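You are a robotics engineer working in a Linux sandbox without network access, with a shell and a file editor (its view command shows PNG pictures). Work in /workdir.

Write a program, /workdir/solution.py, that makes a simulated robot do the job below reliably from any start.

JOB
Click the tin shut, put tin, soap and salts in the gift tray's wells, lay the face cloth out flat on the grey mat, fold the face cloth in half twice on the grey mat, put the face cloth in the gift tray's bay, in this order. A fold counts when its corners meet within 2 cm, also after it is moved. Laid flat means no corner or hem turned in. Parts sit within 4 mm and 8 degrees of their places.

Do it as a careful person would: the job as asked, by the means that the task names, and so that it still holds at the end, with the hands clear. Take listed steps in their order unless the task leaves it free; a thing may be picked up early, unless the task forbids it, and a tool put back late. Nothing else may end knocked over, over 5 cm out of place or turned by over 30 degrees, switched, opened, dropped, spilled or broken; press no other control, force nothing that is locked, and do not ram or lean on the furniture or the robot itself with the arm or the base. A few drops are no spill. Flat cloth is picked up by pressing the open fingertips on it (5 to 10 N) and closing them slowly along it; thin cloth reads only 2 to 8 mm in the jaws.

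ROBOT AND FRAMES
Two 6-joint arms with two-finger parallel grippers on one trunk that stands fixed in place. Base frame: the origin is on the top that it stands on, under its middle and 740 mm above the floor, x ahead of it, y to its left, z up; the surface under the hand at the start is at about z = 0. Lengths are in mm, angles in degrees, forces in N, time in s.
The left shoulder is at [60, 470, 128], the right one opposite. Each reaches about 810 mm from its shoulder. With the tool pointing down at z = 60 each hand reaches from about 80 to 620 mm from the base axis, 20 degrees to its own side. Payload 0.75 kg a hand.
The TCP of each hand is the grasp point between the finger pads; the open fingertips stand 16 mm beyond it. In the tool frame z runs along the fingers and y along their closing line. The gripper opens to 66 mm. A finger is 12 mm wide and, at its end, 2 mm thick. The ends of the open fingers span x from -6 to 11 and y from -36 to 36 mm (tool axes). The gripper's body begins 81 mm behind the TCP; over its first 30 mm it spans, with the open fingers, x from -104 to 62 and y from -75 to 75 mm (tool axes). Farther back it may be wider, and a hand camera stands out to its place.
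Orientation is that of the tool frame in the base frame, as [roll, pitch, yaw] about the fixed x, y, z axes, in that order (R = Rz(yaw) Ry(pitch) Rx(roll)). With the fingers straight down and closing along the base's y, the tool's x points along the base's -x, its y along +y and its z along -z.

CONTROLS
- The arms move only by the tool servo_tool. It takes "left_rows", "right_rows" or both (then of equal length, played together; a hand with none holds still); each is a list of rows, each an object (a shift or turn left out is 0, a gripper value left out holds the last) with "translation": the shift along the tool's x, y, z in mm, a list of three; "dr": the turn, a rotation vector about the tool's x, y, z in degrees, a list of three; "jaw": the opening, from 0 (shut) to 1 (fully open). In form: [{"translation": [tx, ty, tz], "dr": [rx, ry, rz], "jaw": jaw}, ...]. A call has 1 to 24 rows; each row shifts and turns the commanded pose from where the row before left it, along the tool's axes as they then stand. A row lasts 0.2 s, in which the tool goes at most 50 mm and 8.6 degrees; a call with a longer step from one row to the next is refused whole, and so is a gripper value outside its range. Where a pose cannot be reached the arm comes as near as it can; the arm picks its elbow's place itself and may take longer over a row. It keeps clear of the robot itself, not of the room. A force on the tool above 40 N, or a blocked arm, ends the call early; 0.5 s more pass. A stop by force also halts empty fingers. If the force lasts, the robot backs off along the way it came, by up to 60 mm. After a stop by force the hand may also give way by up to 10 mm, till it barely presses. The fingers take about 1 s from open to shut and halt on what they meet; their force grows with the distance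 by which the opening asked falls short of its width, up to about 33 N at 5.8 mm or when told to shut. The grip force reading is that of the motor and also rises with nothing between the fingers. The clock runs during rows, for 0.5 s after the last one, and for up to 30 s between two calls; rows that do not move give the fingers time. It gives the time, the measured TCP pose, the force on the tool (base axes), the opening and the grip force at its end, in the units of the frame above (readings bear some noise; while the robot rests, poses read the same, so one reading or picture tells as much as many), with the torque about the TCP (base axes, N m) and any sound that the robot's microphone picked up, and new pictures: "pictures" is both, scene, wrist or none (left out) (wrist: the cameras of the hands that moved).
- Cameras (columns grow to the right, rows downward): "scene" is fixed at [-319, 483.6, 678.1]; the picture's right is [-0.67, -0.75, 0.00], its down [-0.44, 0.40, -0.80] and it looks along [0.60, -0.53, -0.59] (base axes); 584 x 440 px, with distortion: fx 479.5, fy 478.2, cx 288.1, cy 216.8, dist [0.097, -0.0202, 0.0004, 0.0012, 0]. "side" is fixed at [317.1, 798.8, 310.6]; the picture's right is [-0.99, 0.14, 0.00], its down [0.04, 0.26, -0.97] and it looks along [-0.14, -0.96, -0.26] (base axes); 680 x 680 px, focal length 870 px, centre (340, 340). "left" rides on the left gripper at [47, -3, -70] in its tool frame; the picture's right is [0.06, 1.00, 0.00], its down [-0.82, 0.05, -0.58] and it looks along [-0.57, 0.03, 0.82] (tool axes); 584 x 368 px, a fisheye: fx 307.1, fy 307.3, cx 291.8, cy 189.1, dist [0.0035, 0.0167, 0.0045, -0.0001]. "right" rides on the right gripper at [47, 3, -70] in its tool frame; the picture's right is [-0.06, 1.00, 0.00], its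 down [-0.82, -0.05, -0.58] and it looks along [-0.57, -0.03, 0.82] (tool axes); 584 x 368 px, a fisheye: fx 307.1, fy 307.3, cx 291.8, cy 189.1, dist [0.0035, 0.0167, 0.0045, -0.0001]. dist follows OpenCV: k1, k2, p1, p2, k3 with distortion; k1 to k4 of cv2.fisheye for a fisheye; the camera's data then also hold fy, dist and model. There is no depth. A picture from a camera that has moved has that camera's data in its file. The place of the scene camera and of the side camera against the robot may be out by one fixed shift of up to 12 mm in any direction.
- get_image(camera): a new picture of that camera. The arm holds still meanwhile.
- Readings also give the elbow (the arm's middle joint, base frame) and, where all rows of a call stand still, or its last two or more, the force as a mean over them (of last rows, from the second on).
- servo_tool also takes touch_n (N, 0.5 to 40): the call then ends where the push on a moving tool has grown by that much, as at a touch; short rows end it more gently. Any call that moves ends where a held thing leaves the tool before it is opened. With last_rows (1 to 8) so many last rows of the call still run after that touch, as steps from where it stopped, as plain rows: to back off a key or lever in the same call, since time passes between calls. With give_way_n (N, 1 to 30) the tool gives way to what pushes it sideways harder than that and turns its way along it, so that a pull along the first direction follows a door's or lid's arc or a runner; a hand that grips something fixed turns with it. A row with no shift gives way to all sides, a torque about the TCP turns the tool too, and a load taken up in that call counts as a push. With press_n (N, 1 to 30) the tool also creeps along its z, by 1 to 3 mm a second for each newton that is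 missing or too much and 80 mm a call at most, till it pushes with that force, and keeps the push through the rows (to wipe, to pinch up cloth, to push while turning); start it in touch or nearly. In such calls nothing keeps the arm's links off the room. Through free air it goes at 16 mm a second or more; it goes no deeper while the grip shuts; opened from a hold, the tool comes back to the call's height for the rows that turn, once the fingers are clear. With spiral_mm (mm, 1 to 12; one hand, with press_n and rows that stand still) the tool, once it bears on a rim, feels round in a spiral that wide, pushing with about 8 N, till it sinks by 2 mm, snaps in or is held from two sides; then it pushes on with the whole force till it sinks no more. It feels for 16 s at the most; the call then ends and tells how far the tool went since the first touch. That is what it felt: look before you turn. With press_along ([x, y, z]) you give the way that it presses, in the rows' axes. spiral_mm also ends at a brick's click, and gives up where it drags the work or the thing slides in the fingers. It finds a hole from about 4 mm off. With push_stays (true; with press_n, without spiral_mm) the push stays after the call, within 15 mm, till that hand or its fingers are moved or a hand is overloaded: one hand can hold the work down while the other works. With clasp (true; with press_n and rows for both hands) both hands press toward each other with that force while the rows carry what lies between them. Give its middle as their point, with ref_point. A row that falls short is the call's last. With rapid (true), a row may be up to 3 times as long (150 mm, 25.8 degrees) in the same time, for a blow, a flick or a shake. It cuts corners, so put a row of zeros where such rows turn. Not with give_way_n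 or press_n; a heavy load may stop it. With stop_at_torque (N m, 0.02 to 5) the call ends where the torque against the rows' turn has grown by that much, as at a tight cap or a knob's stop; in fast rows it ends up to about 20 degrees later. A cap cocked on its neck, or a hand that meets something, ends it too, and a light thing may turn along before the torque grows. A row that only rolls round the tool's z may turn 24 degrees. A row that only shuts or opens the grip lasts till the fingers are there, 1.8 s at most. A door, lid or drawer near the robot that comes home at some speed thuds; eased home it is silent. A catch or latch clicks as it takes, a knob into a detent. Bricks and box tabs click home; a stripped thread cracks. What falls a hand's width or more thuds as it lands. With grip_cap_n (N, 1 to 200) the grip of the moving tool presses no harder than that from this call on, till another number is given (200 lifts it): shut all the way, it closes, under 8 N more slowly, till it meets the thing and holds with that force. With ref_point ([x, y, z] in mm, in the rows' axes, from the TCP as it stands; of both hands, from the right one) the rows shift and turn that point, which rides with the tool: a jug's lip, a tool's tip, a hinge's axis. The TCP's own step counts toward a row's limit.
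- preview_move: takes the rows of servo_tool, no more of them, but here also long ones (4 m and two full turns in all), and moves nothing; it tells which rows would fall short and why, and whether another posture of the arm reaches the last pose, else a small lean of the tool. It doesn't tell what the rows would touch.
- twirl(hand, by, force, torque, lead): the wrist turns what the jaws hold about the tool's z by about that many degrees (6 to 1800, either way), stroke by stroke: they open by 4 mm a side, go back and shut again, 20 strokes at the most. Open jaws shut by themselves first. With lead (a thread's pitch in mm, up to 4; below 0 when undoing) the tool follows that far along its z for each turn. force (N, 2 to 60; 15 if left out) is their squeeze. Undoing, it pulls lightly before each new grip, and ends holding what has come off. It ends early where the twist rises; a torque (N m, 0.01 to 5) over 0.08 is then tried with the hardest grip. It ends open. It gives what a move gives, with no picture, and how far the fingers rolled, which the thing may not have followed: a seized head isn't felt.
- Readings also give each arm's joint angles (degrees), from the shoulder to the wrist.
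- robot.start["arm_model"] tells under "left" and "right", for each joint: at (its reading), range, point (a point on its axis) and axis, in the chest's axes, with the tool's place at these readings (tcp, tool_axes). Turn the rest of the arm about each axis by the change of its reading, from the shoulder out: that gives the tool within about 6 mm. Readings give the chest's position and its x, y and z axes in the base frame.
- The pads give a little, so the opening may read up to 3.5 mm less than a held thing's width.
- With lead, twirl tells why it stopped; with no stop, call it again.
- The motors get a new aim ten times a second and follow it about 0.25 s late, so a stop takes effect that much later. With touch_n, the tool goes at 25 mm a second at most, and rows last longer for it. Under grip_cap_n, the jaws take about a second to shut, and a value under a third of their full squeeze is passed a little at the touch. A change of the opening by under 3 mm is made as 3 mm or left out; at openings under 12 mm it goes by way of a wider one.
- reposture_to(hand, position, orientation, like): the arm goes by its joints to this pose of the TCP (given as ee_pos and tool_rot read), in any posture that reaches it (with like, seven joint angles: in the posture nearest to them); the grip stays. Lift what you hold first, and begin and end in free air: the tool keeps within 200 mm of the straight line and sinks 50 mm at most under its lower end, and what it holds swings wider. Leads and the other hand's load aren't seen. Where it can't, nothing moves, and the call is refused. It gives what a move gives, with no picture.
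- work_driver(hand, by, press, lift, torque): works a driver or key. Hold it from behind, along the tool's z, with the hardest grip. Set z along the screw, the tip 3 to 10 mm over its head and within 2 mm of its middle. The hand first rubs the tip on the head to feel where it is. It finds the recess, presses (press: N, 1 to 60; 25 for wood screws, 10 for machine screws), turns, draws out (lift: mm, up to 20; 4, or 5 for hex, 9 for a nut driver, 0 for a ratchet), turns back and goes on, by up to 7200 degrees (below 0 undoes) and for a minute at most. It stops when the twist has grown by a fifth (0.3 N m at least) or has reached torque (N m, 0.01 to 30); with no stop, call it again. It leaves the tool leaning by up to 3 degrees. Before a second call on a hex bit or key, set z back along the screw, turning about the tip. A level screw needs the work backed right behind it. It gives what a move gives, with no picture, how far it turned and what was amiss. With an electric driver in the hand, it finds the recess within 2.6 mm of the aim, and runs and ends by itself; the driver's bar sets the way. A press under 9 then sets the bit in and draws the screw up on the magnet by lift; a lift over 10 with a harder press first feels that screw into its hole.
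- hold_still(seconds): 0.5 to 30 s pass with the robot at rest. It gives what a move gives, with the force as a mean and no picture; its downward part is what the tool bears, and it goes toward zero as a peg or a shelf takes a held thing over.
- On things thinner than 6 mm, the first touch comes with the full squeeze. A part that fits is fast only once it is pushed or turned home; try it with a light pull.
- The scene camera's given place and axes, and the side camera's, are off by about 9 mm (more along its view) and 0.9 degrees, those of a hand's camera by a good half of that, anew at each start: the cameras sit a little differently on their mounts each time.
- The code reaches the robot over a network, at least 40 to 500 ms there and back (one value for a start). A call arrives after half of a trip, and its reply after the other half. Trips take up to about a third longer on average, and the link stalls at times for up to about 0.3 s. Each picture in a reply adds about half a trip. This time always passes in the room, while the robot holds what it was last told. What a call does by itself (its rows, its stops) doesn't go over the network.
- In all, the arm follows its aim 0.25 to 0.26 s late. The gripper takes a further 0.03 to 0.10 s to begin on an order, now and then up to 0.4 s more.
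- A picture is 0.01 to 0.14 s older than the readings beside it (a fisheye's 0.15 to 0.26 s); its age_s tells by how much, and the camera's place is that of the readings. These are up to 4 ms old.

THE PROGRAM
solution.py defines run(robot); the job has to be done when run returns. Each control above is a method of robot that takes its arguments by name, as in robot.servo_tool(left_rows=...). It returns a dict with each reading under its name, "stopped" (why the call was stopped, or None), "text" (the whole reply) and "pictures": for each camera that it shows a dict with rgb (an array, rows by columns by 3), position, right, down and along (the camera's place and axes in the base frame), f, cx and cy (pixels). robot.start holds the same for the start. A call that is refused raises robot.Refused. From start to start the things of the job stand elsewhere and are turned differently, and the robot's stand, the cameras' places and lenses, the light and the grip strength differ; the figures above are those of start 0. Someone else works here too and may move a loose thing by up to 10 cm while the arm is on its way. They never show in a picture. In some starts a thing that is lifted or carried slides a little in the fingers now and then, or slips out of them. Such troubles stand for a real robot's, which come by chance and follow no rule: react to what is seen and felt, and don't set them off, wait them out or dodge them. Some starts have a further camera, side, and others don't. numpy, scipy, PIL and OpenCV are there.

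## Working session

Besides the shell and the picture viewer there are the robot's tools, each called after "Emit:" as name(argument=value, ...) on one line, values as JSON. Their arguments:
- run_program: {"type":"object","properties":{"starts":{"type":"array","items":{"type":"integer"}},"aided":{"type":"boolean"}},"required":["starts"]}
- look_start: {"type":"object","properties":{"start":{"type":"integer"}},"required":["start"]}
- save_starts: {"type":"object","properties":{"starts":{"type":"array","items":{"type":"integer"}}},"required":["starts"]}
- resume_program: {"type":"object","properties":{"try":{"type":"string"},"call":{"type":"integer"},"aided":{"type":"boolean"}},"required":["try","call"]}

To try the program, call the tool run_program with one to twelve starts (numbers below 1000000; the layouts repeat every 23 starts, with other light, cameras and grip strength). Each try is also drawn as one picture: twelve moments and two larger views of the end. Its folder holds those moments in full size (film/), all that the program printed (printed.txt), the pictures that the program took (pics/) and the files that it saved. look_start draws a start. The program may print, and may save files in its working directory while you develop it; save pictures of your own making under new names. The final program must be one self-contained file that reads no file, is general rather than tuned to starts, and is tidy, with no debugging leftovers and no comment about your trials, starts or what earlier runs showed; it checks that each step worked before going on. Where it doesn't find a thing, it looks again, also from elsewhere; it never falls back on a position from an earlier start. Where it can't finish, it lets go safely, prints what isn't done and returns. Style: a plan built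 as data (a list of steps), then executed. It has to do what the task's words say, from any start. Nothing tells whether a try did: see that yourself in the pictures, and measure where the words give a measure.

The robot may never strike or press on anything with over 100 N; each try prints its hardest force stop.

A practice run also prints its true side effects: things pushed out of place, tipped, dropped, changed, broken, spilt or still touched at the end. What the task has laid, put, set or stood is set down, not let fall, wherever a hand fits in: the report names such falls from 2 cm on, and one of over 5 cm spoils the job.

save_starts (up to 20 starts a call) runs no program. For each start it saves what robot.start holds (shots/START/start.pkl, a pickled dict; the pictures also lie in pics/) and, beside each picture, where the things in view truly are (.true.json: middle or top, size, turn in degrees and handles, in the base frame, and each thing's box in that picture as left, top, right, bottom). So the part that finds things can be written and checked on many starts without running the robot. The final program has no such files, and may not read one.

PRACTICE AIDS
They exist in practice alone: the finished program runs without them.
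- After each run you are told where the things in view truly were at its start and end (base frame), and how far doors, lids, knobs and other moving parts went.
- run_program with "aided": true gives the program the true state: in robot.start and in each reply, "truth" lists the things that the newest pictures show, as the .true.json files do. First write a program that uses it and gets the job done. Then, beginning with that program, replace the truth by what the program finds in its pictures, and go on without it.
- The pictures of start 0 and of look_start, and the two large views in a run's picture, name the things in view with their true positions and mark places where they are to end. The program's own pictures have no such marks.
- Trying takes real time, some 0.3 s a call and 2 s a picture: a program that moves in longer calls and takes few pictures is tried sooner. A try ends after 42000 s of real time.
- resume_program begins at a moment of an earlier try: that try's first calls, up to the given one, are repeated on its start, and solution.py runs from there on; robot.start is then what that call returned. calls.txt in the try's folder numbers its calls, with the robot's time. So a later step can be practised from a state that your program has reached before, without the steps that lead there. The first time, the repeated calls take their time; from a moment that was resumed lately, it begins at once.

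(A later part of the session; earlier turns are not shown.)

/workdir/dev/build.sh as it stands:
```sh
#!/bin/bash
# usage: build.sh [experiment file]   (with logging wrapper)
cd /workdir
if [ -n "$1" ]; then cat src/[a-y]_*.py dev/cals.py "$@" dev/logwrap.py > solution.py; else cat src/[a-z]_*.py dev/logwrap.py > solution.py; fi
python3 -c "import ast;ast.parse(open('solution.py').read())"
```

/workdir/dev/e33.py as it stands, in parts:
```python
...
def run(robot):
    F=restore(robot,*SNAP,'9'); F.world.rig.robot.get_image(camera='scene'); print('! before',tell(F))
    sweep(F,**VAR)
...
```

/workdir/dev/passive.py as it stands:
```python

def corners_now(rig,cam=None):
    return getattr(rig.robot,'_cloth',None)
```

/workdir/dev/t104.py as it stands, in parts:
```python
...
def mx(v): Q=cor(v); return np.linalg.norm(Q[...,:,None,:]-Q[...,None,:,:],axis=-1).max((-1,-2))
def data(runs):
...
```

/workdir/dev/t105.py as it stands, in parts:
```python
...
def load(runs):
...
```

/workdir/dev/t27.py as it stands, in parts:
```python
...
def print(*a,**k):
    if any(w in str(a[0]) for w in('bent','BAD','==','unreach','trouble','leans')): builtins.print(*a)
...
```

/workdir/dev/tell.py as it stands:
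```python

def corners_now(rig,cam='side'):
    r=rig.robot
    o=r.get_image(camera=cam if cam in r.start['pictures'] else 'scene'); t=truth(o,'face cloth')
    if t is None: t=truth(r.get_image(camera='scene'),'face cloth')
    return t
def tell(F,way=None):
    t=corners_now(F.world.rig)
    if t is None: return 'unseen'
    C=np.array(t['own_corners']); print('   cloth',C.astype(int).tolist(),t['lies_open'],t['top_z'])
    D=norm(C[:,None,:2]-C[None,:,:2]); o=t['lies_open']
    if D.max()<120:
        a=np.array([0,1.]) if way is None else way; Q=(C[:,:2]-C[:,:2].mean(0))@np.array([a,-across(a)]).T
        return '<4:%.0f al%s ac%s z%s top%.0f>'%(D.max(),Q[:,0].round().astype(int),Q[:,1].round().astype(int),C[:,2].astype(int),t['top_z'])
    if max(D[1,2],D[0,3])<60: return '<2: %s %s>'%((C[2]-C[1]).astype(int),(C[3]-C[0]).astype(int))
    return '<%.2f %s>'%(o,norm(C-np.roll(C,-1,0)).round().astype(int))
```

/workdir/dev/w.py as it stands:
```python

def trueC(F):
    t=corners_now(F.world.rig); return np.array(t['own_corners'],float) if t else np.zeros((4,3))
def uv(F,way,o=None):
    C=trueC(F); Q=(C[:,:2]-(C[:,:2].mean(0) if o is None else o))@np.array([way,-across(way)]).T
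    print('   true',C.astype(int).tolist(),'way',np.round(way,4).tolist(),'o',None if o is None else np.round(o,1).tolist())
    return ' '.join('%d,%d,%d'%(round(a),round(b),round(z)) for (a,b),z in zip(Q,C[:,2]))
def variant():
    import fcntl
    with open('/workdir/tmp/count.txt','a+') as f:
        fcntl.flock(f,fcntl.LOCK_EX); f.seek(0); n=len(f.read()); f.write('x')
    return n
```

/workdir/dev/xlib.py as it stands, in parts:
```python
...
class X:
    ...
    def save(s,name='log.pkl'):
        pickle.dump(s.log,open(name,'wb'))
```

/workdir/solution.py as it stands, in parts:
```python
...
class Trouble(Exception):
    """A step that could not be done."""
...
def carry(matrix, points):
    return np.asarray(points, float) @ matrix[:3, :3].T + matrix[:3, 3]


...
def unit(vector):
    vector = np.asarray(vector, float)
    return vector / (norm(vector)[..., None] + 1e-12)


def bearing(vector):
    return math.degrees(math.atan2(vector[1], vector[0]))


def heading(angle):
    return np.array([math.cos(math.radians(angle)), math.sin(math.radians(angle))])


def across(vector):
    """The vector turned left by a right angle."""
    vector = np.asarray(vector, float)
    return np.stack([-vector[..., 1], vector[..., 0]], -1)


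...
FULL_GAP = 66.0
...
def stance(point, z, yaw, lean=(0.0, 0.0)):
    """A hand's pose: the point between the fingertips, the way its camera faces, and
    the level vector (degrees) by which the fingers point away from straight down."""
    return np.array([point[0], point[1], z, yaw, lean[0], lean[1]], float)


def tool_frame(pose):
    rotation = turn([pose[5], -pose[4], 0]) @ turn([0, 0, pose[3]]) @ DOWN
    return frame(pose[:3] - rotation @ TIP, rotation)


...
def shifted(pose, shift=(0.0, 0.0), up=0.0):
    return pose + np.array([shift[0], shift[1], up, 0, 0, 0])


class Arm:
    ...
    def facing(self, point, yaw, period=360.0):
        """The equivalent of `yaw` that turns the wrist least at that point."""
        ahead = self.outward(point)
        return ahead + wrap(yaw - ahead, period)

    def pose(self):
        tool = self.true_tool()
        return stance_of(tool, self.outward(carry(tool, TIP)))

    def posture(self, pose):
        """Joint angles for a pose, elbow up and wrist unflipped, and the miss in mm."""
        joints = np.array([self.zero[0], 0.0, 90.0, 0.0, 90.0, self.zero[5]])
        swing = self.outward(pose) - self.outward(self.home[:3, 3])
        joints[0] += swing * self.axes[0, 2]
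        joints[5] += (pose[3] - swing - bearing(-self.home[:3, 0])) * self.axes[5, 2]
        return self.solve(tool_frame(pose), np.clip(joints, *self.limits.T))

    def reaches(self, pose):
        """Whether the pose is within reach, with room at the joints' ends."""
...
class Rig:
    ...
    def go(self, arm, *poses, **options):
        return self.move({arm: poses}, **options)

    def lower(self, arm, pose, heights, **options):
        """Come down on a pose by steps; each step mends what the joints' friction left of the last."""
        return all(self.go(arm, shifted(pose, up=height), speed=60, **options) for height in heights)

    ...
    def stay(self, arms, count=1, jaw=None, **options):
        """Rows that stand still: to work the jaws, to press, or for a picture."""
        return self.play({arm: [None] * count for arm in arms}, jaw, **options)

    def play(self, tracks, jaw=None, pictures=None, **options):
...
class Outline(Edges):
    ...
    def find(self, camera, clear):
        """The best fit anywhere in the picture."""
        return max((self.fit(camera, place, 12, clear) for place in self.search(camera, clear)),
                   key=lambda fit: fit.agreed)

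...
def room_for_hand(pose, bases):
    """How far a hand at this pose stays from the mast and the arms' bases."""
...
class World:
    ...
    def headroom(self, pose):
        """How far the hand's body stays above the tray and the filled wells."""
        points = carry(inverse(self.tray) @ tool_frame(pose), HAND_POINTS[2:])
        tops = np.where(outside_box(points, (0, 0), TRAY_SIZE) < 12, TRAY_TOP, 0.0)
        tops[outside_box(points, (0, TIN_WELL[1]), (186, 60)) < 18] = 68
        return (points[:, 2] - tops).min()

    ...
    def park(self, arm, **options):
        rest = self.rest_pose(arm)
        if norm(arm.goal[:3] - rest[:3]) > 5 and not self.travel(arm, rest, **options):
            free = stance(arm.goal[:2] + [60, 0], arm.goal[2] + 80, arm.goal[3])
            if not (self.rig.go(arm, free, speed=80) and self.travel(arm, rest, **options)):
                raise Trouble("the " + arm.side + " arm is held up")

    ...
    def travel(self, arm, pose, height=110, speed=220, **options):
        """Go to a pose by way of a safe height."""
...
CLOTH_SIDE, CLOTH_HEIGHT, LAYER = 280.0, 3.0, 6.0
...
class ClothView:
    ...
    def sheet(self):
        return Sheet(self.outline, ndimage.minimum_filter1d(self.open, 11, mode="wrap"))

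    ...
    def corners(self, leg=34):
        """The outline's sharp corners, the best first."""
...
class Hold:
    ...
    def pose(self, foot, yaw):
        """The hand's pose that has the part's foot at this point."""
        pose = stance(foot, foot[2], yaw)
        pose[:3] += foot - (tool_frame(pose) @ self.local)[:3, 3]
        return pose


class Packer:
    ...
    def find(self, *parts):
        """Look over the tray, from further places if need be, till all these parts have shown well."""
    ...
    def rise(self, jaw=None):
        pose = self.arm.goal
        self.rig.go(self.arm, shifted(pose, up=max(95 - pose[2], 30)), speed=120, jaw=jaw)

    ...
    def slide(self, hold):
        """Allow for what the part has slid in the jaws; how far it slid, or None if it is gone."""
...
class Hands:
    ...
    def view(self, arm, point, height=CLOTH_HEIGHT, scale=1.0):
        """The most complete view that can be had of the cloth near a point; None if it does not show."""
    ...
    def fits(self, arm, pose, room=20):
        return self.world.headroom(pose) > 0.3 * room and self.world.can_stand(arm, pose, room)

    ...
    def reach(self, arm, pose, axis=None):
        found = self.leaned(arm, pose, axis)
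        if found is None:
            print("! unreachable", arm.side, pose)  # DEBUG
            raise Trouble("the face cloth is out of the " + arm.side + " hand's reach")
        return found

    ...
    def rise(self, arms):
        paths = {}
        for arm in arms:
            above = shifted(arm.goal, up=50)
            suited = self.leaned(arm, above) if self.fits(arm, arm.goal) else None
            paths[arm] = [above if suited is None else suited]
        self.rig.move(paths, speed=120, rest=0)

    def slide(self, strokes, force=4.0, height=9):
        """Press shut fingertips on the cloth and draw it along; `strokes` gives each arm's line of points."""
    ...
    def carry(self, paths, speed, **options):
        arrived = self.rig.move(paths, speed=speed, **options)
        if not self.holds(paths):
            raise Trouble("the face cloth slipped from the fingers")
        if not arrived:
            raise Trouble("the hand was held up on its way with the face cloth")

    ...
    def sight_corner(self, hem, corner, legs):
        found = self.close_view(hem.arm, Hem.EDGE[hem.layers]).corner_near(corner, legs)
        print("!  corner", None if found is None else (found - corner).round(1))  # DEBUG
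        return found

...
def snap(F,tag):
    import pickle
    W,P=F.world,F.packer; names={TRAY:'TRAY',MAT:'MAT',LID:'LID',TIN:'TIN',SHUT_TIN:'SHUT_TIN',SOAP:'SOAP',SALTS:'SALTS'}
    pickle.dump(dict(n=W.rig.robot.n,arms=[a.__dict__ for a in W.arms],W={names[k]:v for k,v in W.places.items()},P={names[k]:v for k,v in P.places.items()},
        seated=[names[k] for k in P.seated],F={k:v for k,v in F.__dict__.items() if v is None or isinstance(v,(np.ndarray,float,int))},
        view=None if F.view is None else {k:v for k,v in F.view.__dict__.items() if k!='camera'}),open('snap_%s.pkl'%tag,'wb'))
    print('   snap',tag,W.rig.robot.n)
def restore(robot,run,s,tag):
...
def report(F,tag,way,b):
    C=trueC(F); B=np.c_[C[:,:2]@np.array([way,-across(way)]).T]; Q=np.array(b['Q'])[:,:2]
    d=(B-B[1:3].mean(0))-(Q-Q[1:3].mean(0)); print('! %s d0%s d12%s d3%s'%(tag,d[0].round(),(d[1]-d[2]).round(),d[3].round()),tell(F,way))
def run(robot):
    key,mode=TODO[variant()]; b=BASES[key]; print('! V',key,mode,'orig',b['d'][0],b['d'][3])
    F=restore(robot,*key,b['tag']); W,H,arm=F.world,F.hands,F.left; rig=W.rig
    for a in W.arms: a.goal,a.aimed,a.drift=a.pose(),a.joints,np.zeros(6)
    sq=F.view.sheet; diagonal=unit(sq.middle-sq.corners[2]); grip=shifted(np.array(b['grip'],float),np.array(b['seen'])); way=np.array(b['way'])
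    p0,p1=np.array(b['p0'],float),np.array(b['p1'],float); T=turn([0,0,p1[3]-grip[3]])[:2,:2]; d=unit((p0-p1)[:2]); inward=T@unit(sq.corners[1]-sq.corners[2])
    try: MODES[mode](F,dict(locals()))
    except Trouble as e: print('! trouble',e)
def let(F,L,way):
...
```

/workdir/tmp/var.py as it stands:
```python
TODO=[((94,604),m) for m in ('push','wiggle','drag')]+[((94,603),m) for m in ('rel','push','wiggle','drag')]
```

```bash
cd /workdir; sed -n '1,/^class Arm/p' src/a_base.py; sed -n '1,/^class World/p' src/d_world.py | grep -n -A14 'def room_for_hand\|HAND_POINTS =\|def room_between'
```

```text
"""Pack the gift tray: shut the tin, fill the wells, then lay out, fold and pack the face cloth.

Both arms are first calibrated on the tray and the mat, as their own cameras see them. The left hand
handles the small parts. The cloth is rubbed flat, folded by turning its hems over, and carried by its
four corners.
"""

import copy
import math
from collections import namedtuple
from functools import partial
from itertools import islice, product

import cv2
import numpy as np
from scipy import ndimage
from scipy.optimize import least_squares
from scipy.spatial.transform import Rotation


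class Trouble(Exception):
    """A step that could not be done."""


class DeadEnd(Trouble):
    """A trouble that another try would not mend."""


# ---------------------------------------------------------------- geometry

def turn(vector):
    """Rotation matrix of a rotation vector in degrees."""
    return cv2.Rodrigues(np.radians(np.asarray(vector, float)))[0]


def turn_of(matrix):
    return np.degrees(Rotation.from_matrix(matrix).as_rotvec())


def frame(position, rotation=None):
    matrix = np.eye(4)
    matrix[:3, 3] = position
    if rotation is not None:
        matrix[:3, :3] = rotation
    return matrix


def flat_frame(x, y, yaw, z=0.0):
    return frame([x, y, z], turn([0, 0, yaw]))


def nudge(step):
    """The frame of a shift and a rotation vector, six numbers."""
    return frame(step[:3], turn(step[3:]))


def inverse(matrix):
    return frame(-matrix[:3, :3].T @ matrix[:3, 3], matrix[:3, :3].T)


def carry(matrix, points):
    return np.asarray(points, float) @ matrix[:3, :3].T + matrix[:3, 3]


def raised(points, z):
    points = np.asarray(points, float)[..., :2]
    return np.concatenate([points, np.full(points.shape[:-1] + (1,), float(z))], -1)


def norm(vector):
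    return np.linalg.norm(vector, axis=-1)


def unit(vector):
    vector = np.asarray(vector, float)
    return vector / (norm(vector)[..., None] + 1e-12)


def bearing(vector):
    return math.degrees(math.atan2(vector[1], vector[0]))


def heading(angle):
    return np.array([math.cos(math.radians(angle)), math.sin(math.radians(angle))])


def across(vector):
    """The vector turned left by a right angle."""
    vector = np.asarray(vector, float)
    return np.stack([-vector[..., 1], vector[..., 0]], -1)


def wrap(angle, period=360.0):
    return (angle + period / 2) % period - period / 2


def distance_to_leg(point, start, end):
    way = end - start
    return norm(start + way * np.clip((point - start) @ way / (way @ way + 1e-9), 0, 1) - point)


def outside_box(points, centre, size):
    """How far points lie outside a box; below 0 inside it."""
    return (np.abs(points[..., :2] - np.asarray(centre)) - np.asarray(size) / 2).max(-1)


# ---------------------------------------------------------------- cameras

class Camera:
    """A picture with its lens; `place` takes camera axes to the base frame."""

    def __init__(self, picture):
        axes = np.array([picture["right"], picture["down"], picture["along"]], float).T
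        self.rgb = np.asarray(picture["rgb"])
        self.place = frame(picture["position"], Rotation.from_matrix(axes).as_matrix())
        self.focal = np.array([picture["f"], picture.get("fy", picture["f"])], float)
        self.centre = np.array([picture["cx"], picture["cy"]], float)
        self.dist = np.array(picture.get("dist", np.zeros(5)), float)
        self.fisheye = picture.get("model") == "fisheye"

    def _stretch(self, angle):
        k, square = self.dist, angle * angle
        return 1 + square * (k[0] + square * (k[1] + square * (k[2] + square * k[3])))

    def project(self, local):
        """Pixels of points given in camera axes."""
        if self.fisheye:
            radius = np.hypot(local[..., 0], local[..., 1]) + 1e-9
            angle = np.arctan2(radius, local[..., 2])
            flat = local[..., :2] * (angle * self._stretch(angle) / radius)[..., None]
        else:
            k, depth = self.dist, np.maximum(local[..., 2], 1e-3)
            x, y = local[..., 0] / depth, local[..., 1] / depth
            square = np.minimum(x * x + y * y, 2.0)
            gain = 1 + square * (k[0] + square * (k[1] + square * k[4]))
            flat = np.stack([x * gain + 2 * k[2] * x * y + k[3] * (square + 2 * x * x),
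                             y * gain + k[2] * (square + 2 * y * y) + 2 * k[3] * x * y], -1)
        return flat * self.focal + self.centre

    def pixels(self, points):
        return self.project(carry(inverse(self.place), points))

    def rays(self, pixels):
        """Unit rays of pixels, in camera axes."""
        pixels = np.asarray(pixels, float)
        flat = (pixels - self.centre) / self.focal
        if self.fisheye:
            radius = norm(flat) + 1e-9
            angle = radius
            for _ in range(8):
                angle = radius / self._stretch(angle)
            return np.concatenate([flat * (np.sin(angle) / radius)[..., None], np.cos(angle)[..., None]], -1)
        rays = raised(flat, 1)
        for _ in range(6):
            rays[..., :2] += (pixels - self.project(rays)) / self.focal
        return unit(rays)

    def on_plane(self, pixels, z):
        """Where the pixels' rays meet the level plane at height z."""
        rays = self.rays(pixels) @ self.place[:3, :3].T
        return self.place[:3, 3] + rays * ((z - self.place[2, 3]) / np.minimum(rays[..., 2], -1e-3))[..., None]


# ---------------------------------------------------------------- arms

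DOWN = np.diag([-1.0, 1.0, -1.0])
TIP = np.array([3.5, 0.0, 15.5])
FULL_GAP = 66.0
JOINTS = [0, 1, 3, 4, 5, 6]
JOINT_LAG = np.array([0.1, 0.52, 0.35, 0.07, 0.1, 0.06])


def stance(point, z, yaw, lean=(0.0, 0.0)):
    """A hand's pose: the point between the fingertips, the way its camera faces, and
    the level vector (degrees) by which the fingers point away from straight down."""
    return np.array([point[0], point[1], z, yaw, lean[0], lean[1]], float)


def tool_frame(pose):
    rotation = turn([pose[5], -pose[4], 0]) @ turn([0, 0, pose[3]]) @ DOWN
    return frame(pose[:3] - rotation @ TIP, rotation)


def stance_of(tool, near):
    """The pose of a tool frame, with the equivalent of its yaw that is nearest to `near`."""
    fingers = tool[:3, 2]
    lean = unit(fingers[:2]) * math.degrees(math.atan2(norm(fingers[:2]), -fingers[2]))
    upright = turn([lean[1], -lean[0], 0]).T @ tool[:3, :3]
    tip = carry(tool, TIP)
    return stance(tip, tip[2], near + wrap(bearing(-upright[:, 0]) - near), lean)


def swung(pose, lean):
    """The pose with the fingers swung about their tips by a further lean."""
    rotation = turn([lean[1], -lean[0], 0]) @ tool_frame(pose)[:3, :3]
    return stance_of(frame(pose[:3] - rotation @ TIP, rotation), pose[3])


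def shifted(pose, shift=(0.0, 0.0), up=0.0):
    return pose + np.array([shift[0], shift[1], up, 0, 0, 0])


class Arm:
5:HAND_POINTS = np.array([[x, y, z] for x, y, z in (
6-    (3, -36, 12), (3, 36, 12), (3, -50, -45), (3, 50, -45), (25, -75, -85), (25, 75, -85), (-25, -75, -85),
7-    (-25, 75, -85), (62, 0, -85), (-104, -25, -95), (-104, 25, -95), (-104, 0, -140), (0, 0, -140), (0, 0, -200))])
8-
9-
10:def room_for_hand(pose, bases):
11-    """How far a hand at this pose stays from the mast and the arms' bases."""
12-    points = carry(tool_frame(pose), HAND_POINTS)
13-    mast = norm(points[:, :2] + np.outer(np.maximum(points[:, 2] - 80, 0), [0.3, 0]))
14-    room = (mast - np.interp(points[:, 2], [60, 75, 95, 110], [50, 35, 35, 24])).min()
15-    for base in bases:
16-        room = min(room, (norm(points[:, :2] - base) - np.where(points[:, 2] < 25, 112, 78)).min())
17-    return room
18-
19-
20:def room_between(first, second):
21-    """How far two hands at these poses stay from each other."""
22-    way = unit(first[:2] - second[:2])
23-    near, far = (carry(tool_frame(pose), HAND_POINTS)[:, :2] @ way for pose in (second, first))
24-    return far.min() - near.max()
25-
26-
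27-class Sighting:
28-    """A shape seen by a hand's camera, with the arm's readings at that moment."""
29-
30-    def __init__(self, arm, thing, fit, play):
31-        self.arm, self.thing, self.local = arm, thing, fit.local
32-        self.joints, self.read = arm.joints, arm.read
33-        spread = 0.36 * np.linalg.inv(fit.information + np.diag([1e-3] * 3 + [1e-2] * 3))
34-        spread += np.diag(np.repeat(play, 3) ** 2)
```

View /workdir/runs/106_start604/film.png

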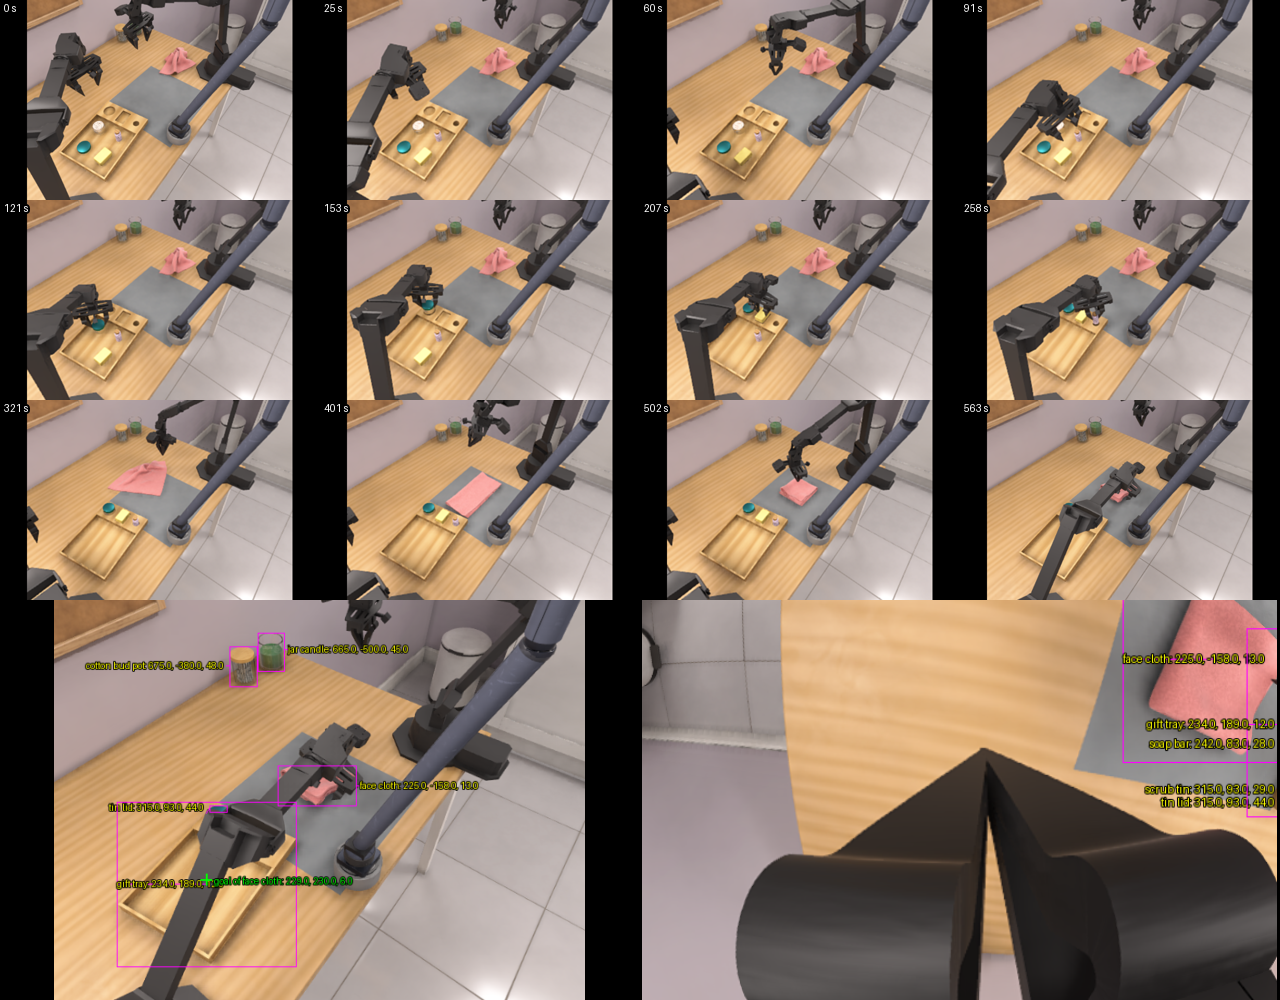

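```bash
cd /workdir; grep -h 'snap 10' runs/094_start60{3,4}/trace.txt; cat > dev/e39.py <<'E'

def rel(F,way):
    C=trueC(F); B=C[:,:2]@np.array([way,-across(way)]).T; return B-B[1:3].mean(0)
def report(F,tag,way,Q):
    F.world.rig.robot.get_image(camera='scene'); d=rel(F,way)-Q
    print('! %s d0%s d12%s d3%s'%(tag,d[0].round(),(d[1]-d[2]).round(),d[3].round()),tell(F,way))
def scoop_pose(arm,lower,z,u,lean,gap,flip):
    c,s=math.cos(math.radians(lean)),math.sin(math.radians(lean)); p=lower+u*(gap/2+2)*c
    return stance(p,z+(gap/2+2)*s,arm.facing(p,bearing(u)+90+flip),u*lean)
def scoop(F,lean=55,depth=40,speed=60,force=3,gap=50,to=(270,-200),press=True,lay=True,aside=0):
    H,W,arm=F.hands,F.world,F.left; rig=W.rig; sq=F.view.sheet; way=across(sq.ahead)
    rig.robot.get_image(camera='scene'); Q=rel(F,way); print('! before',tell(F,way))
    if to is not None:
        shift=np.array(to)-sq.corners[2]; start=sq.middle+unit(shift)*25
        H.slide({F.right:(start,start+shift)},height=33); F.find(sq.middle+shift,3*LAYER,0.65); sq=F.view.sheet; way=across(sq.ahead)
        report(F,'slid %d'%bearing(sq.ahead),way,Q); Q=rel(F,way)
    W.park(F.right); C=trueC(F); u=unit(sq.middle-sq.corners[2]); K=np.array([way,-across(way)]); c=C[:,:2]@K.T
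    corner=np.array([c[:,0].max(),c[:,1].min()])@K; print('! corner',corner.round(),(sq.corners[2]-corner).round()); corner=corner+across(u)*aside
    for flip in (180,0):
        a,b=(scoop_pose(arm,corner+u*k,0,u,lean,gap,flip) for k in (-15,depth))
        if all(H.fits(arm,p,10) for p in (a,b,shifted(a,up=50))): break
    else: raise Trouble('no fit %s'%[(arm.reaches(p),round(W.headroom(p))) for p in (a,b)])
    print('! pose',a.round(),arm.posture(a)[0].round())
    W.travel(arm,shifted(a,up=50),jaw=gap,rest=0,height=150); rig.lower(arm,a,(12,3),rest=0)
    n=max(2,round((depth+15)/(speed*.2)))
    if press: rig.play({arm:[None]*5+[shifted(a+(b-a)*(k+1)/n,up=3) for k in range(n)]+[shifted(b,up=3)]},press_n=force,press_along=(-tool_frame(a)[2,:3]).tolist(),pictures='both')
    else: rig.go(arm,shifted(a,up=-force),rest=1); rig.go(arm,shifted(b,up=-force),speed=speed,pictures='both')
    rig.robot.get_image(camera='side') if 'side' in rig.robot.start['pictures'] else 0
    print('! in',(arm.pose()-b).round(),'moved',(trueC(F)-C).round().astype(int).tolist())
    rig.stay([arm],4,jaw=0,pictures='both'); print('! took',arm.gap,(trueC(F)-C).round().astype(int).tolist(),tell(F,way))
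    if not lay: return
    up=stance(arm.goal[:2],0,b[3],u*13); lift=[shifted(up,u*r,z)+np.r_[0,0,0,0,u*(lean-13)*k] for r,z,k in ((5,60,.85),(20,110,.5),(30,165,.15),(30,212,0))]
    H.carry({arm:[H.reach(arm,p) for p in lift]},90,pictures='both'); print('! hang',arm.gap,tell(F,way))
    end=shifted(up,-u*60+[-40,40],13)
    H.carry({arm:[H.reach(arm,shifted(end,u*r,z)) for r,z in F.LAYING]},90,pictures='both'); print('! laid',arm.gap,tell(F,way))
    rig.stay([arm],5,jaw=FULL_GAP); H.rise([arm]); F.find(end[:2]+u*70,3*LAYER,0.65); report(F,'free',across(F.view.sheet.ahead),Q)
def run(robot):
    key,v=TODO[variant()]; print('! V',key,v); F=restore(robot,*key,'10')
    try: scoop(F,**v)
    except Trouble as e: print('! trouble',e)
ECHO=1100
E
cat > dev/x39.sh <<'E'
cd /workdir; : > tmp/count.txt; dev/build.sh dev/tell.py dev/passive.py dev/w.py dev/snap.py dev/e39.py tmp/var.py
E
echo "TODO=[((94,604),{})]" > tmp/var.py; bash dev/x39.sh
cat > dev/t124.py <<'E'
import pickle,sys
src=open('/workdir/solution.py').read(); exec(src)
L=open('/workdir/runs/094_start604/log.pkl','rb'); start=pickle.load(L)['out']
class R: pass
r=R(); r.start=start; F=restore(r,94,604,'10'); arm=F.left; W=F.world
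print(arm.hand_length,arm.limits.tolist())
for to in ((147,-77),(200,-130),(230,-170),(270,-200),(300,-150),(200,-200)):
  for ub in (-45,-60,-90):
    u=heading(ub)
    print(to,ub,[(lean,[''.join('ny'[int(x)] for x in (arm.reaches(p),W.headroom(p)>3,room_for_hand(p,[a.base for a in W.arms])>10)) for flip in (180,0) for p in [scoop_pose(arm,np.array(to)-15*u,0,u,lean,50,flip)]]) for lean in (45,55,60)],arm.posture(scoop_pose(arm,np.array(to)-15*u,0,u,55,50,0))[0].round())
E
python3 dev/t124.py
```

```text
   snap 10 171
   snap 10 181
199.72443516395685 [[-175.0, 175.0], [-104.0, 70.0], [17.210683766495492, 178.0], [-175.0, 175.0], [-105.0, 126.0], [-175.0, 175.0]]
(147, -77) -45 [(45, ['yyn', 'nyn']), (55, ['yyn', 'nnn']), (60, ['yyn', 'nnn'])] [ 95.  31. 103. -86.  39. 175.]
(147, -77) -60 [(45, ['yyy', 'nyy']), (55, ['yyn', 'nny']), (60, ['yyn', 'nny'])] [  90.   27.  110. -109.   25.  175.]
(147, -77) -90 [(45, ['nnn', 'nny']), (55, ['nnn', 'yny']), (60, ['nnn', 'yny'])] [ 76.  26. 113. 139.  17. -58.]
(200, -130) -45 [(45, ['yyy', 'nyy']), (55, ['yyy', 'nyy']), (60, ['yyy', 'nyy'])] [ 88.  39.  88. -80.  34. 175.]
(200, -130) -60 [(45, ['yyy', 'yyy']), (55, ['yyy', 'nyy']), (60, ['yyy', 'nyy'])] [ 83.  35.  95. -99.  19. 175.]
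(200, -130) -90 [(45, ['yyy', 'yyy']), (55, ['nyy', 'yyy']), (60, ['nyy', 'yyy'])] [ 71.  35.  96. 104.  16. -26.]
(230, -170) -45 [(45, ['yyy', 'yyy']), (55, ['yyy', 'nyy']), (60, ['yyy', 'nyy'])] [ 85.  45.  75. -71.  34. 175.]
(230, -170) -60 [(45, ['yyy', 'yyy']), (55, ['yyy', 'nyy']), (60, ['yyy', 'nyy'])] [ 80.  42.  82. -80.  17. 175.]
(230, -170) -90 [(45, ['yyy', 'yyy']), (55, ['nyy', 'yyy']), (60, ['nyy', 'yyy'])] [69. 42. 81. 79. 17. -1.]
(270, -200) -45 [(45, ['yyy', 'yyy']), (55, ['yyy', 'yyy']), (60, ['yyy', 'nyy'])] [ 81.  53.  61. -61.  33. 169.]
(270, -200) -60 [(45, ['yyy', 'yyy']), (55, ['yyy', 'yyy']), (60, ['yyy', 'nyy'])] [ 76.  48.  69. -57.  16. 155.]
(270, -200) -90 [(45, ['yyy', 'yyy']), (55, ['yyy', 'yyy']), (60, ['nyy', 'yyy'])] [67. 50. 66. 60. 22. 18.]
(300, -150) -45 [(45, ['yyy', 'yyy']), (55, ['yyy', 'nyy']), (60, ['yyy', 'nyy'])] [ 77.  44.  77. -74.  26. 175.]
(300, -150) -60 [(45, ['yyy', 'yyy']), (55, ['nyy', 'nyy']), (60, ['yyy', 'nyy'])] [ 72.  41.  83. -81.  10. 175.]
(300, -150) -90 [(45, ['yyy', 'yyy']), (55, ['nyy', 'yyy']), (60, ['nyy', 'yyy'])] [61. 44. 78. 74. 24. -0.]
(200, -200) -45 [(45, ['yyy', 'yyy']), (55, ['yyy', 'nyy']), (60, ['yyy', 'nyy'])] [ 88.  51.  64. -64.  38. 175.]
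(200, -200) -60 [(45, ['yyy', 'yyy']), (55, ['yyy', 'nyy']), (60, ['yyy', 'nyy'])] [ 84.  46.  73. -68.  21. 171.]
(200, -200) -90 [(45, ['yyy', 'yyy']), (55, ['yyy', 'yyy']), (60, ['nyy', 'yyy'])] [74. 45. 75. 66. 15. 15.]
```

```bash
cd /workdir; echo "TODO=[((94,604),dict(to=(215,-150)))]" > tmp/var.py; bash dev/x39.sh
```

```text
(no output)
```

Emit:
resume_program(try="094_start604", call=181, aided=true)

```text
start 604: the program ran to its end; ended at 610 s after 25 calls; force stops 0; side effects: none; picture: runs/115_start604/film.png
truly, at the start (base frame, mm): scrub tin middle [285.0, 184.0, 23.0], turned -172.0 degrees; soap bar middle [176.0, 264.0, 20.0], turned 180.0 degrees; bath salt tube middle [186.0, 169.0, 37.0], turned -172.0 degrees; tin lid middle [270.0, 280.0, 12.0], turned -172.0 degrees; face cloth middle [277.0, -406.0, 22.0], its own corners [[249.0, -476.0, 6.0], [329.0, -418.0, 3.0], [301.0, -267.0, 3.0], [179.0, -457.0, 4.0]], 33% lying open; grey mat top [185.0, -110.0, 0.0], turned 90.0 degrees; gift tray's bay top [229.0, 230.0, 6.0], turned -172.0 degrees; gift tray middle [234.0, 189.0, 12.0], turned -172.0 degrees
truly, at the end (base frame, mm): scrub tin middle [315.0, 93.0, 29.0], turned -175.0 degrees; soap bar middle [242.0, 83.0, 28.0], turned -172.0 degrees; bath salt tube middle [172.0, 75.0, 37.0], turned -173.0 degrees; tin lid middle [315.0, 93.0, 44.0], turned -172.0 degrees; face cloth middle [188.0, -130.0, 12.0], its own corners [[137.0, -62.0, 24.0], [138.0, -48.0, 15.0], [140.0, -53.0, 9.0], [128.0, -55.0, 5.0]], 27% lying open; grey mat top [185.0, -110.0, 0.0], turned 90.0 degrees; gift tray's bay top [229.0, 230.0, 6.0], turned -172.0 degrees; gift tray middle [234.0, 189.0, 12.0],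 turned -172.0 degrees
wall 235 s | ! V (94, 604) {'to': (215, -150)} / ! before <4:14 al[-7  7  2 -2] ac[ 1  0  5 -6] z[25 15  9  5] top42> / ! slid -3 d0[ 0. -0.] d12[-1.  0.] d3[ 0. -0.] <4:13 al[-7  6  3 -2] ac[ 1  0  5 -6] z[25 15  9  5] top41> / ! corner [ 207. -138.] [0. 1.] / ! pose [ 208. -138.   22. -140.   35.  -42.] [ 86.  39.  88. -82.  29.  14.] / ! in [-9. -4. -1. -1. -1. -1.] moved [[4, -4, 15], [3, -2, 18], [8, -8, 13], [10, -8, 16]] / ! took 8.9 [[8, -5, 23], [9, -6, 32], [14, -12, 28], [16, -12, 31]] <4:14 al[-3  9 -1 -5] ac[-3 -3  7 -1] z[48 47 37 36] top48> / ! hang 8.9 <4:13 al[-3  9 -1 -4] ac[-1 -1  6 -3] z[233 231 219 221] top233> / ! laid 8.9 <4:11 al[-6  5  3 -2] ac[ 0  1  4 -5] z[64 70 54 56] top70> / ! free d0[-1.  1.] d12[1. 2.] d3[-0. -2.] <4:14 al[-7  7  2 -2] ac[ 3  1  4 -8] z[24 15  9  5] top41>
```

```bash
cd /workdir; ls runs/115_start604/pics | head -60; grep '^#' runs/115_start604/trace.txt | cut -c1-200 | tail -18
```

```text
223_right.json
223_right.png
225_scene.json
225_scene.png
231_right.json
231_right.png
232_right.json
232_right.png
233_scene.json
233_scene.png
239_left.json
239_left.png
239_scene.json
239_scene.png
240_left.json
240_left.png
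240_scene.json
240_scene.png
241_left.json
241_left.png
241_scene.json
241_scene.png
242_left.json
242_left.png
242_scene.json
242_scene.png
247_right.json
247_right.png
248_right.json
248_right.png
249_scene.json
249_scene.png
#8 t553.1 w44 R [ 284.  -223.9  226.3] F[-1. -1. -4.] g0.0/20 ['right'] 
#9 get_image scene
#10 t560.0 w51 R [ 274.9 -387.8  232.4] F[5. 2. 1.] g0.0/20  
#11 t561.9 w52 R [ 274.3 -414.1  233.7] F[-3.  0. -4.] g0.0/20  
#12 t567.4 w58 L [ 187.7 -135.2   70.5] F[-1. -1.  2.] g50.0/0  
#13 t569.3 w59 L [ 187.8 -138.3   41.9] F[-0. -0.  3.] g50.0/0  
#14 t570.5 w61 L [ 187.2 -136.6   33.9] F[0. 2. 2.] g50.0/0  
#15 t573.7 w70 L [ 213.  -182.1   30.1] F[-3. 10.  6.] g49.6/0 ['scene', 'left'] 
#16 t576.5 w90 L [ 220.4 -180.6   26.6] F[-0.  4.  2.] g8.9/25 ['scene', 'left'] 
#17 t580.9 w128 L [ 241.1 -202.5  208.1] F[ 1. -5. -4.] g8.9/25 ['scene', 'left'] 
#18 t586.4 w181 L [ 155.  -103.8   33.3] F[  2. -15.  -0.] g8.9/25 ['scene', 'left'] 
#19 t589.6 w206 L [ 153.  -103.2   33.1] F[ 1. -6. -2.] g65.9/0  
#20 t591.3 w215 L [152.3 -99.9  74.2] F[ 1. -2. -5.] g65.9/0  
#21 t597.2 w221 L [274.  428.4 233.6] F[-1.  0. -4.] g65.9/0  
#22 t603.0 w227 R [ 212.8 -197.7  221. ] F[-2. -5. -3.] g65.9/0  
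#23 t605.6 w230 R [ 200.8 -147.6  221.4] F[-2. -6. -2.] g65.9/0 ['right'] 
#24 t608.9 w234 R [ 201.4 -146.   222.6] F[-1. -5. -3.] g0.0/20 ['right'] 
#25 get_image scene
```

```bash
cd /workdir; cat > dev/mont.py <<'E'
import sys; from PIL import Image
fs=sys.argv[2:]; ims=[Image.open(f).convert('RGB') for f in fs]; w=584; h=max(round(i.height*w/i.width) for i in ims); n=2 if len(ims)<=4 else 3
M=Image.new('RGB',(w*n,h*((len(ims)+n-1)//n)))
for k,i in enumerate(ims): M.paste(i.resize((w,round(i.height*w/i.width))),(k%n*w,k//n*h))
M.save(sys.argv[1])
E
P=runs/115_start604/pics; python3 dev/mont.py tmp/m.png $P/239_scene.png $P/239_left.png $P/240_left.png $P/241_scene.png $P/241_left.png $P/242_left.png
```

```text
(no output)
```

View /workdir/tmp/m.png

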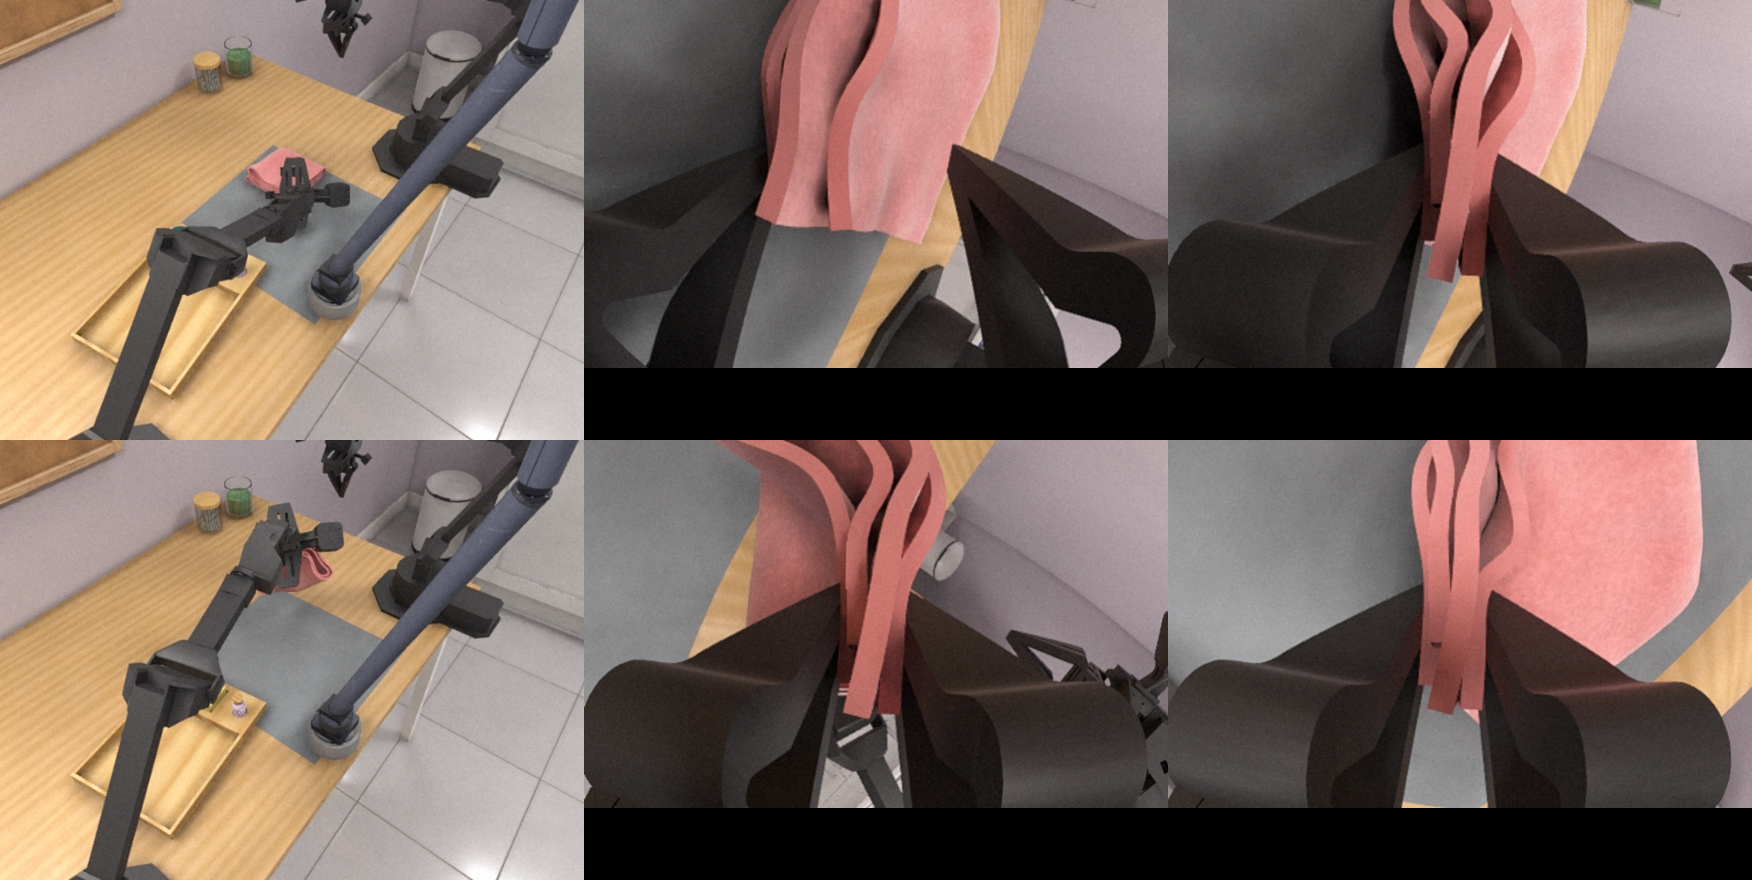

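```bash
cd /workdir; cat dev/ed.py; grep -n 'MAT_SIZE =\|BAY_SIZE\|BAY_CENTRE\|BAY_FLOOR' src/c_edges.py src/d_world.py | head; grep -n -A22 'def find_tray' src/g_packer.py; cat > dev/t125.py <<'E'
exec(open('/workdir/dev/t104.py').read().split('if __name__')[0])
SK=np.array([-0.55,0,1.5,1.3,1.3,1.0]); AS=np.array([0,1.,0,0,0,0]); FL=np.array([-0.4,0,0,0,0,0]); SM=np.array([0.35,-1.15,0.7,-2.3,0,0])
OR=np.array([-0.74,0,0.24,1.0,0,0.1]); OL=np.array([0.4,0,0,0.2,0,-1.0])
K={71:(7.8,7,-4,-3.4,37),74:(7.1,7,-4,-1.6,41)}
Ms=[]
for r in (71,74,76,83,84,94,96,104):
    try: M=data([r])[0]
    except Exception as e: print(r,e); continue
    print(r,len(M),M.mean(0).round(1),M.std(0).round(1)); Ms.append(M-M.mean(0))
E=np.vstack(Ms)*1.04; print(E.std(0)); rng=np.random.default_rng(0); E=(E[None]+rng.normal(0,1,(100,)+E.shape)).reshape(-1,6)
now=data([96,104])[0].mean(0)+SM; print('now',now,(mx(E+now)<=20).mean())
res=sorted((((mx(E+now+np.array(k)@np.array([SK,AS,FL,OR,OL]))<=20).mean(),k) for k in itertools.product((-1,0,1,2),(-4,-3,-2,-1,0),(-8,-4,0),(-6,-4,-2,0),(0,3,6,9,12))),reverse=True)
for r,k in res[:12]: print('skew aside flap overR overL',k,'%.3f'%r,(now+np.array(k)@np.array([SK,AS,FL,OR,OL])).round(1))
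E
python3 dev/t125.py; grep -h '^!  stack' runs/0{76,83,84,94}_*/trace.txt runs/104_*/trace.txt | awk '{print $NF}' | cut -d, -f3 | sort -n | uniq -c | tr '\n' ';'
```

```text
def sub(f,a,b):
    f='/workdir/src/'+f if '/' not in f else f
    import glob
    f=glob.glob(f+'*')[0]; s=open(f).read(); assert s.count(a)==1,(f,a,s.count(a)); open(f,'w').write(s.replace(a,b))
src/c_edges.py:221:TRAY_SIZE, TRAY_TOP, BAY_FLOOR = (220, 300), 24.0, 6.0
src/c_edges.py:222:BAY_CENTRE, BAY_SIZE = (0, -41), (208, 206)
src/c_edges.py:224:MAT_SIZE = (380, 360)
src/c_edges.py:226:TRAY = Outline(np.vstack([box_edge(BAY_CENTRE, BAY_SIZE, 5), box_edge((0, 0), TRAY_SIZE, 8) * [1, 1, -1, -1],
338:    def find_tray(self):
339-        for distance, twist, tilt in self.VIEWS:
340-            if self.world.look(self.arm, self.world.tray[:2, 3], distance + 40, twist, tilt):
341-                self.picture(search=True)
342-                if self.tray_seen:
343-                    return
344-        raise Trouble("the gift tray could not be found")
345-
346-    def wall_grip(self, shift):
347-        """A pose astride the bay's wall, as nearly in line with the tray's middle and the shift as may be."""
348-        tray, half = self.world.tray, np.array(TRAY_SIZE) / 2 - 3
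349-        spots = [((side * half[0], y), 90) for side in (-1, 1) for y in range(-115, 11, 25)]
350-        spots += [((x, -half[1]), 0) for x in range(-75, 76, 25)]
351-        spots = [(carry(tray, raised(local, 0))[:2], bearing(tray[:, 0]) + yaw) for local, yaw in spots]
352-        for point, yaw in sorted(spots, key=lambda spot: abs((spot[0] - tray[:2, 3]) @ across(shift))):
353-            pose = stance(point, BAY_FLOOR + 7, self.arm.facing(point, yaw, 180))
354-            if all(self.world.can_stand(self.arm, shifted(pose, share * shift), 30) for share in (0, 1)):
355-                return pose
356-        raise Trouble("the gift tray's wall is out of reach")
357-
358-    def keep_tray_home(self):
359-        """Note where the tray stood before the hand, or a part that hung low in it, may have shifted it."""
360-        if self.tray_home is None:
71 12 [ -1.9   1.6 -12.    4.1   6.9   8.8] [2.2 3.4 2.2 2.7 2.3 3.4]
74 12 [ -5.4   3.9 -13.8   6.    5.2   7.7] [3.1 3.5 4.6 5.8 2.  3.5]
76 12 [ -4.3   2.  -10.8   6.8   6.9   8.6] [2.5 2.9 4.5 3.2 2.1 2.9]
83 12 [ -1.3   3.6 -12.2   5.4   6.5   7.7] [5.  4.8 4.6 5.  2.4 3.8]
84 8 [ -4.6   2.7 -12.   10.    7.1   8.4] [2.5 3.5 4.6 4.9 1.3 1.2]
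94 12 [ -4.1   2.4 -11.2   6.5   6.2   8.8] [4.7 3.5 3.5 4.6 2.7 2.3]
96 12 [ -0.8   6.6 -13.3   3.5   4.9   7.3] [3.3 3.6 2.7 2.1 2.4 2.5]
104 12 [ -3.6   1.4 -11.1   4.9   5.5   7.9] [5.7 4.1 4.  5.  2.  3.8]
[4.  3.9 4.1 4.5 2.3 3.2]
now [ -1.9   2.9 -11.5   1.9   5.2   7.6] 0.9077173913043478
skew aside flap overR overL (2, -4, 0, -2, 6) 0.945 [ 0.9 -1.2 -9.   3.7  7.8  3.4]
skew aside flap overR overL (2, -3, 0, -2, 6) 0.944 [ 0.9 -0.1 -9.   3.7  7.8  3.4]
skew aside flap overR overL (2, -4, 0, -2, 9) 0.944 [ 2.1 -1.2 -9.   4.3  7.8  0.4]
skew aside flap overR overL (2, -4, -4, 0, 9) 0.944 [ 2.2 -1.2 -8.5  6.3  7.8  0.6]
skew aside flap overR overL (2, -4, -4, -2, 6) 0.943 [ 2.5 -1.2 -9.   3.7  7.8  3.4]
skew aside flap overR overL (2, -4, -8, 0, 6) 0.943 [ 2.6 -1.2 -8.5  5.7  7.8  3.6]
skew aside flap overR overL (2, -4, -4, 0, 6) 0.942 [ 1.  -1.2 -8.5  5.7  7.8  3.6]
skew aside flap overR overL (2, -3, -4, 0, 6) 0.942 [ 1.  -0.1 -8.5  5.7  7.8  3.6]
skew aside flap overR overL (2, -3, 0, -2, 9) 0.942 [ 2.1 -0.1 -9.   4.3  7.8  0.4]
skew aside flap overR overL (2, -2, 0, -2, 6) 0.941 [ 0.9  0.8 -9.   3.7  7.8  3.4]
skew aside flap overR overL (2, -3, -4, 0, 9) 0.941 [ 2.2 -0.1 -8.5  6.3  7.8  0.6]
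skew aside flap overR overL (2, -3, 0, 0, 9) 0.940 [ 0.6 -0.1 -8.5  6.3  7.8  0.6]
      2 3;     16 4;     12 5;     15 6;      4 7;      6 8;      1 9;
```

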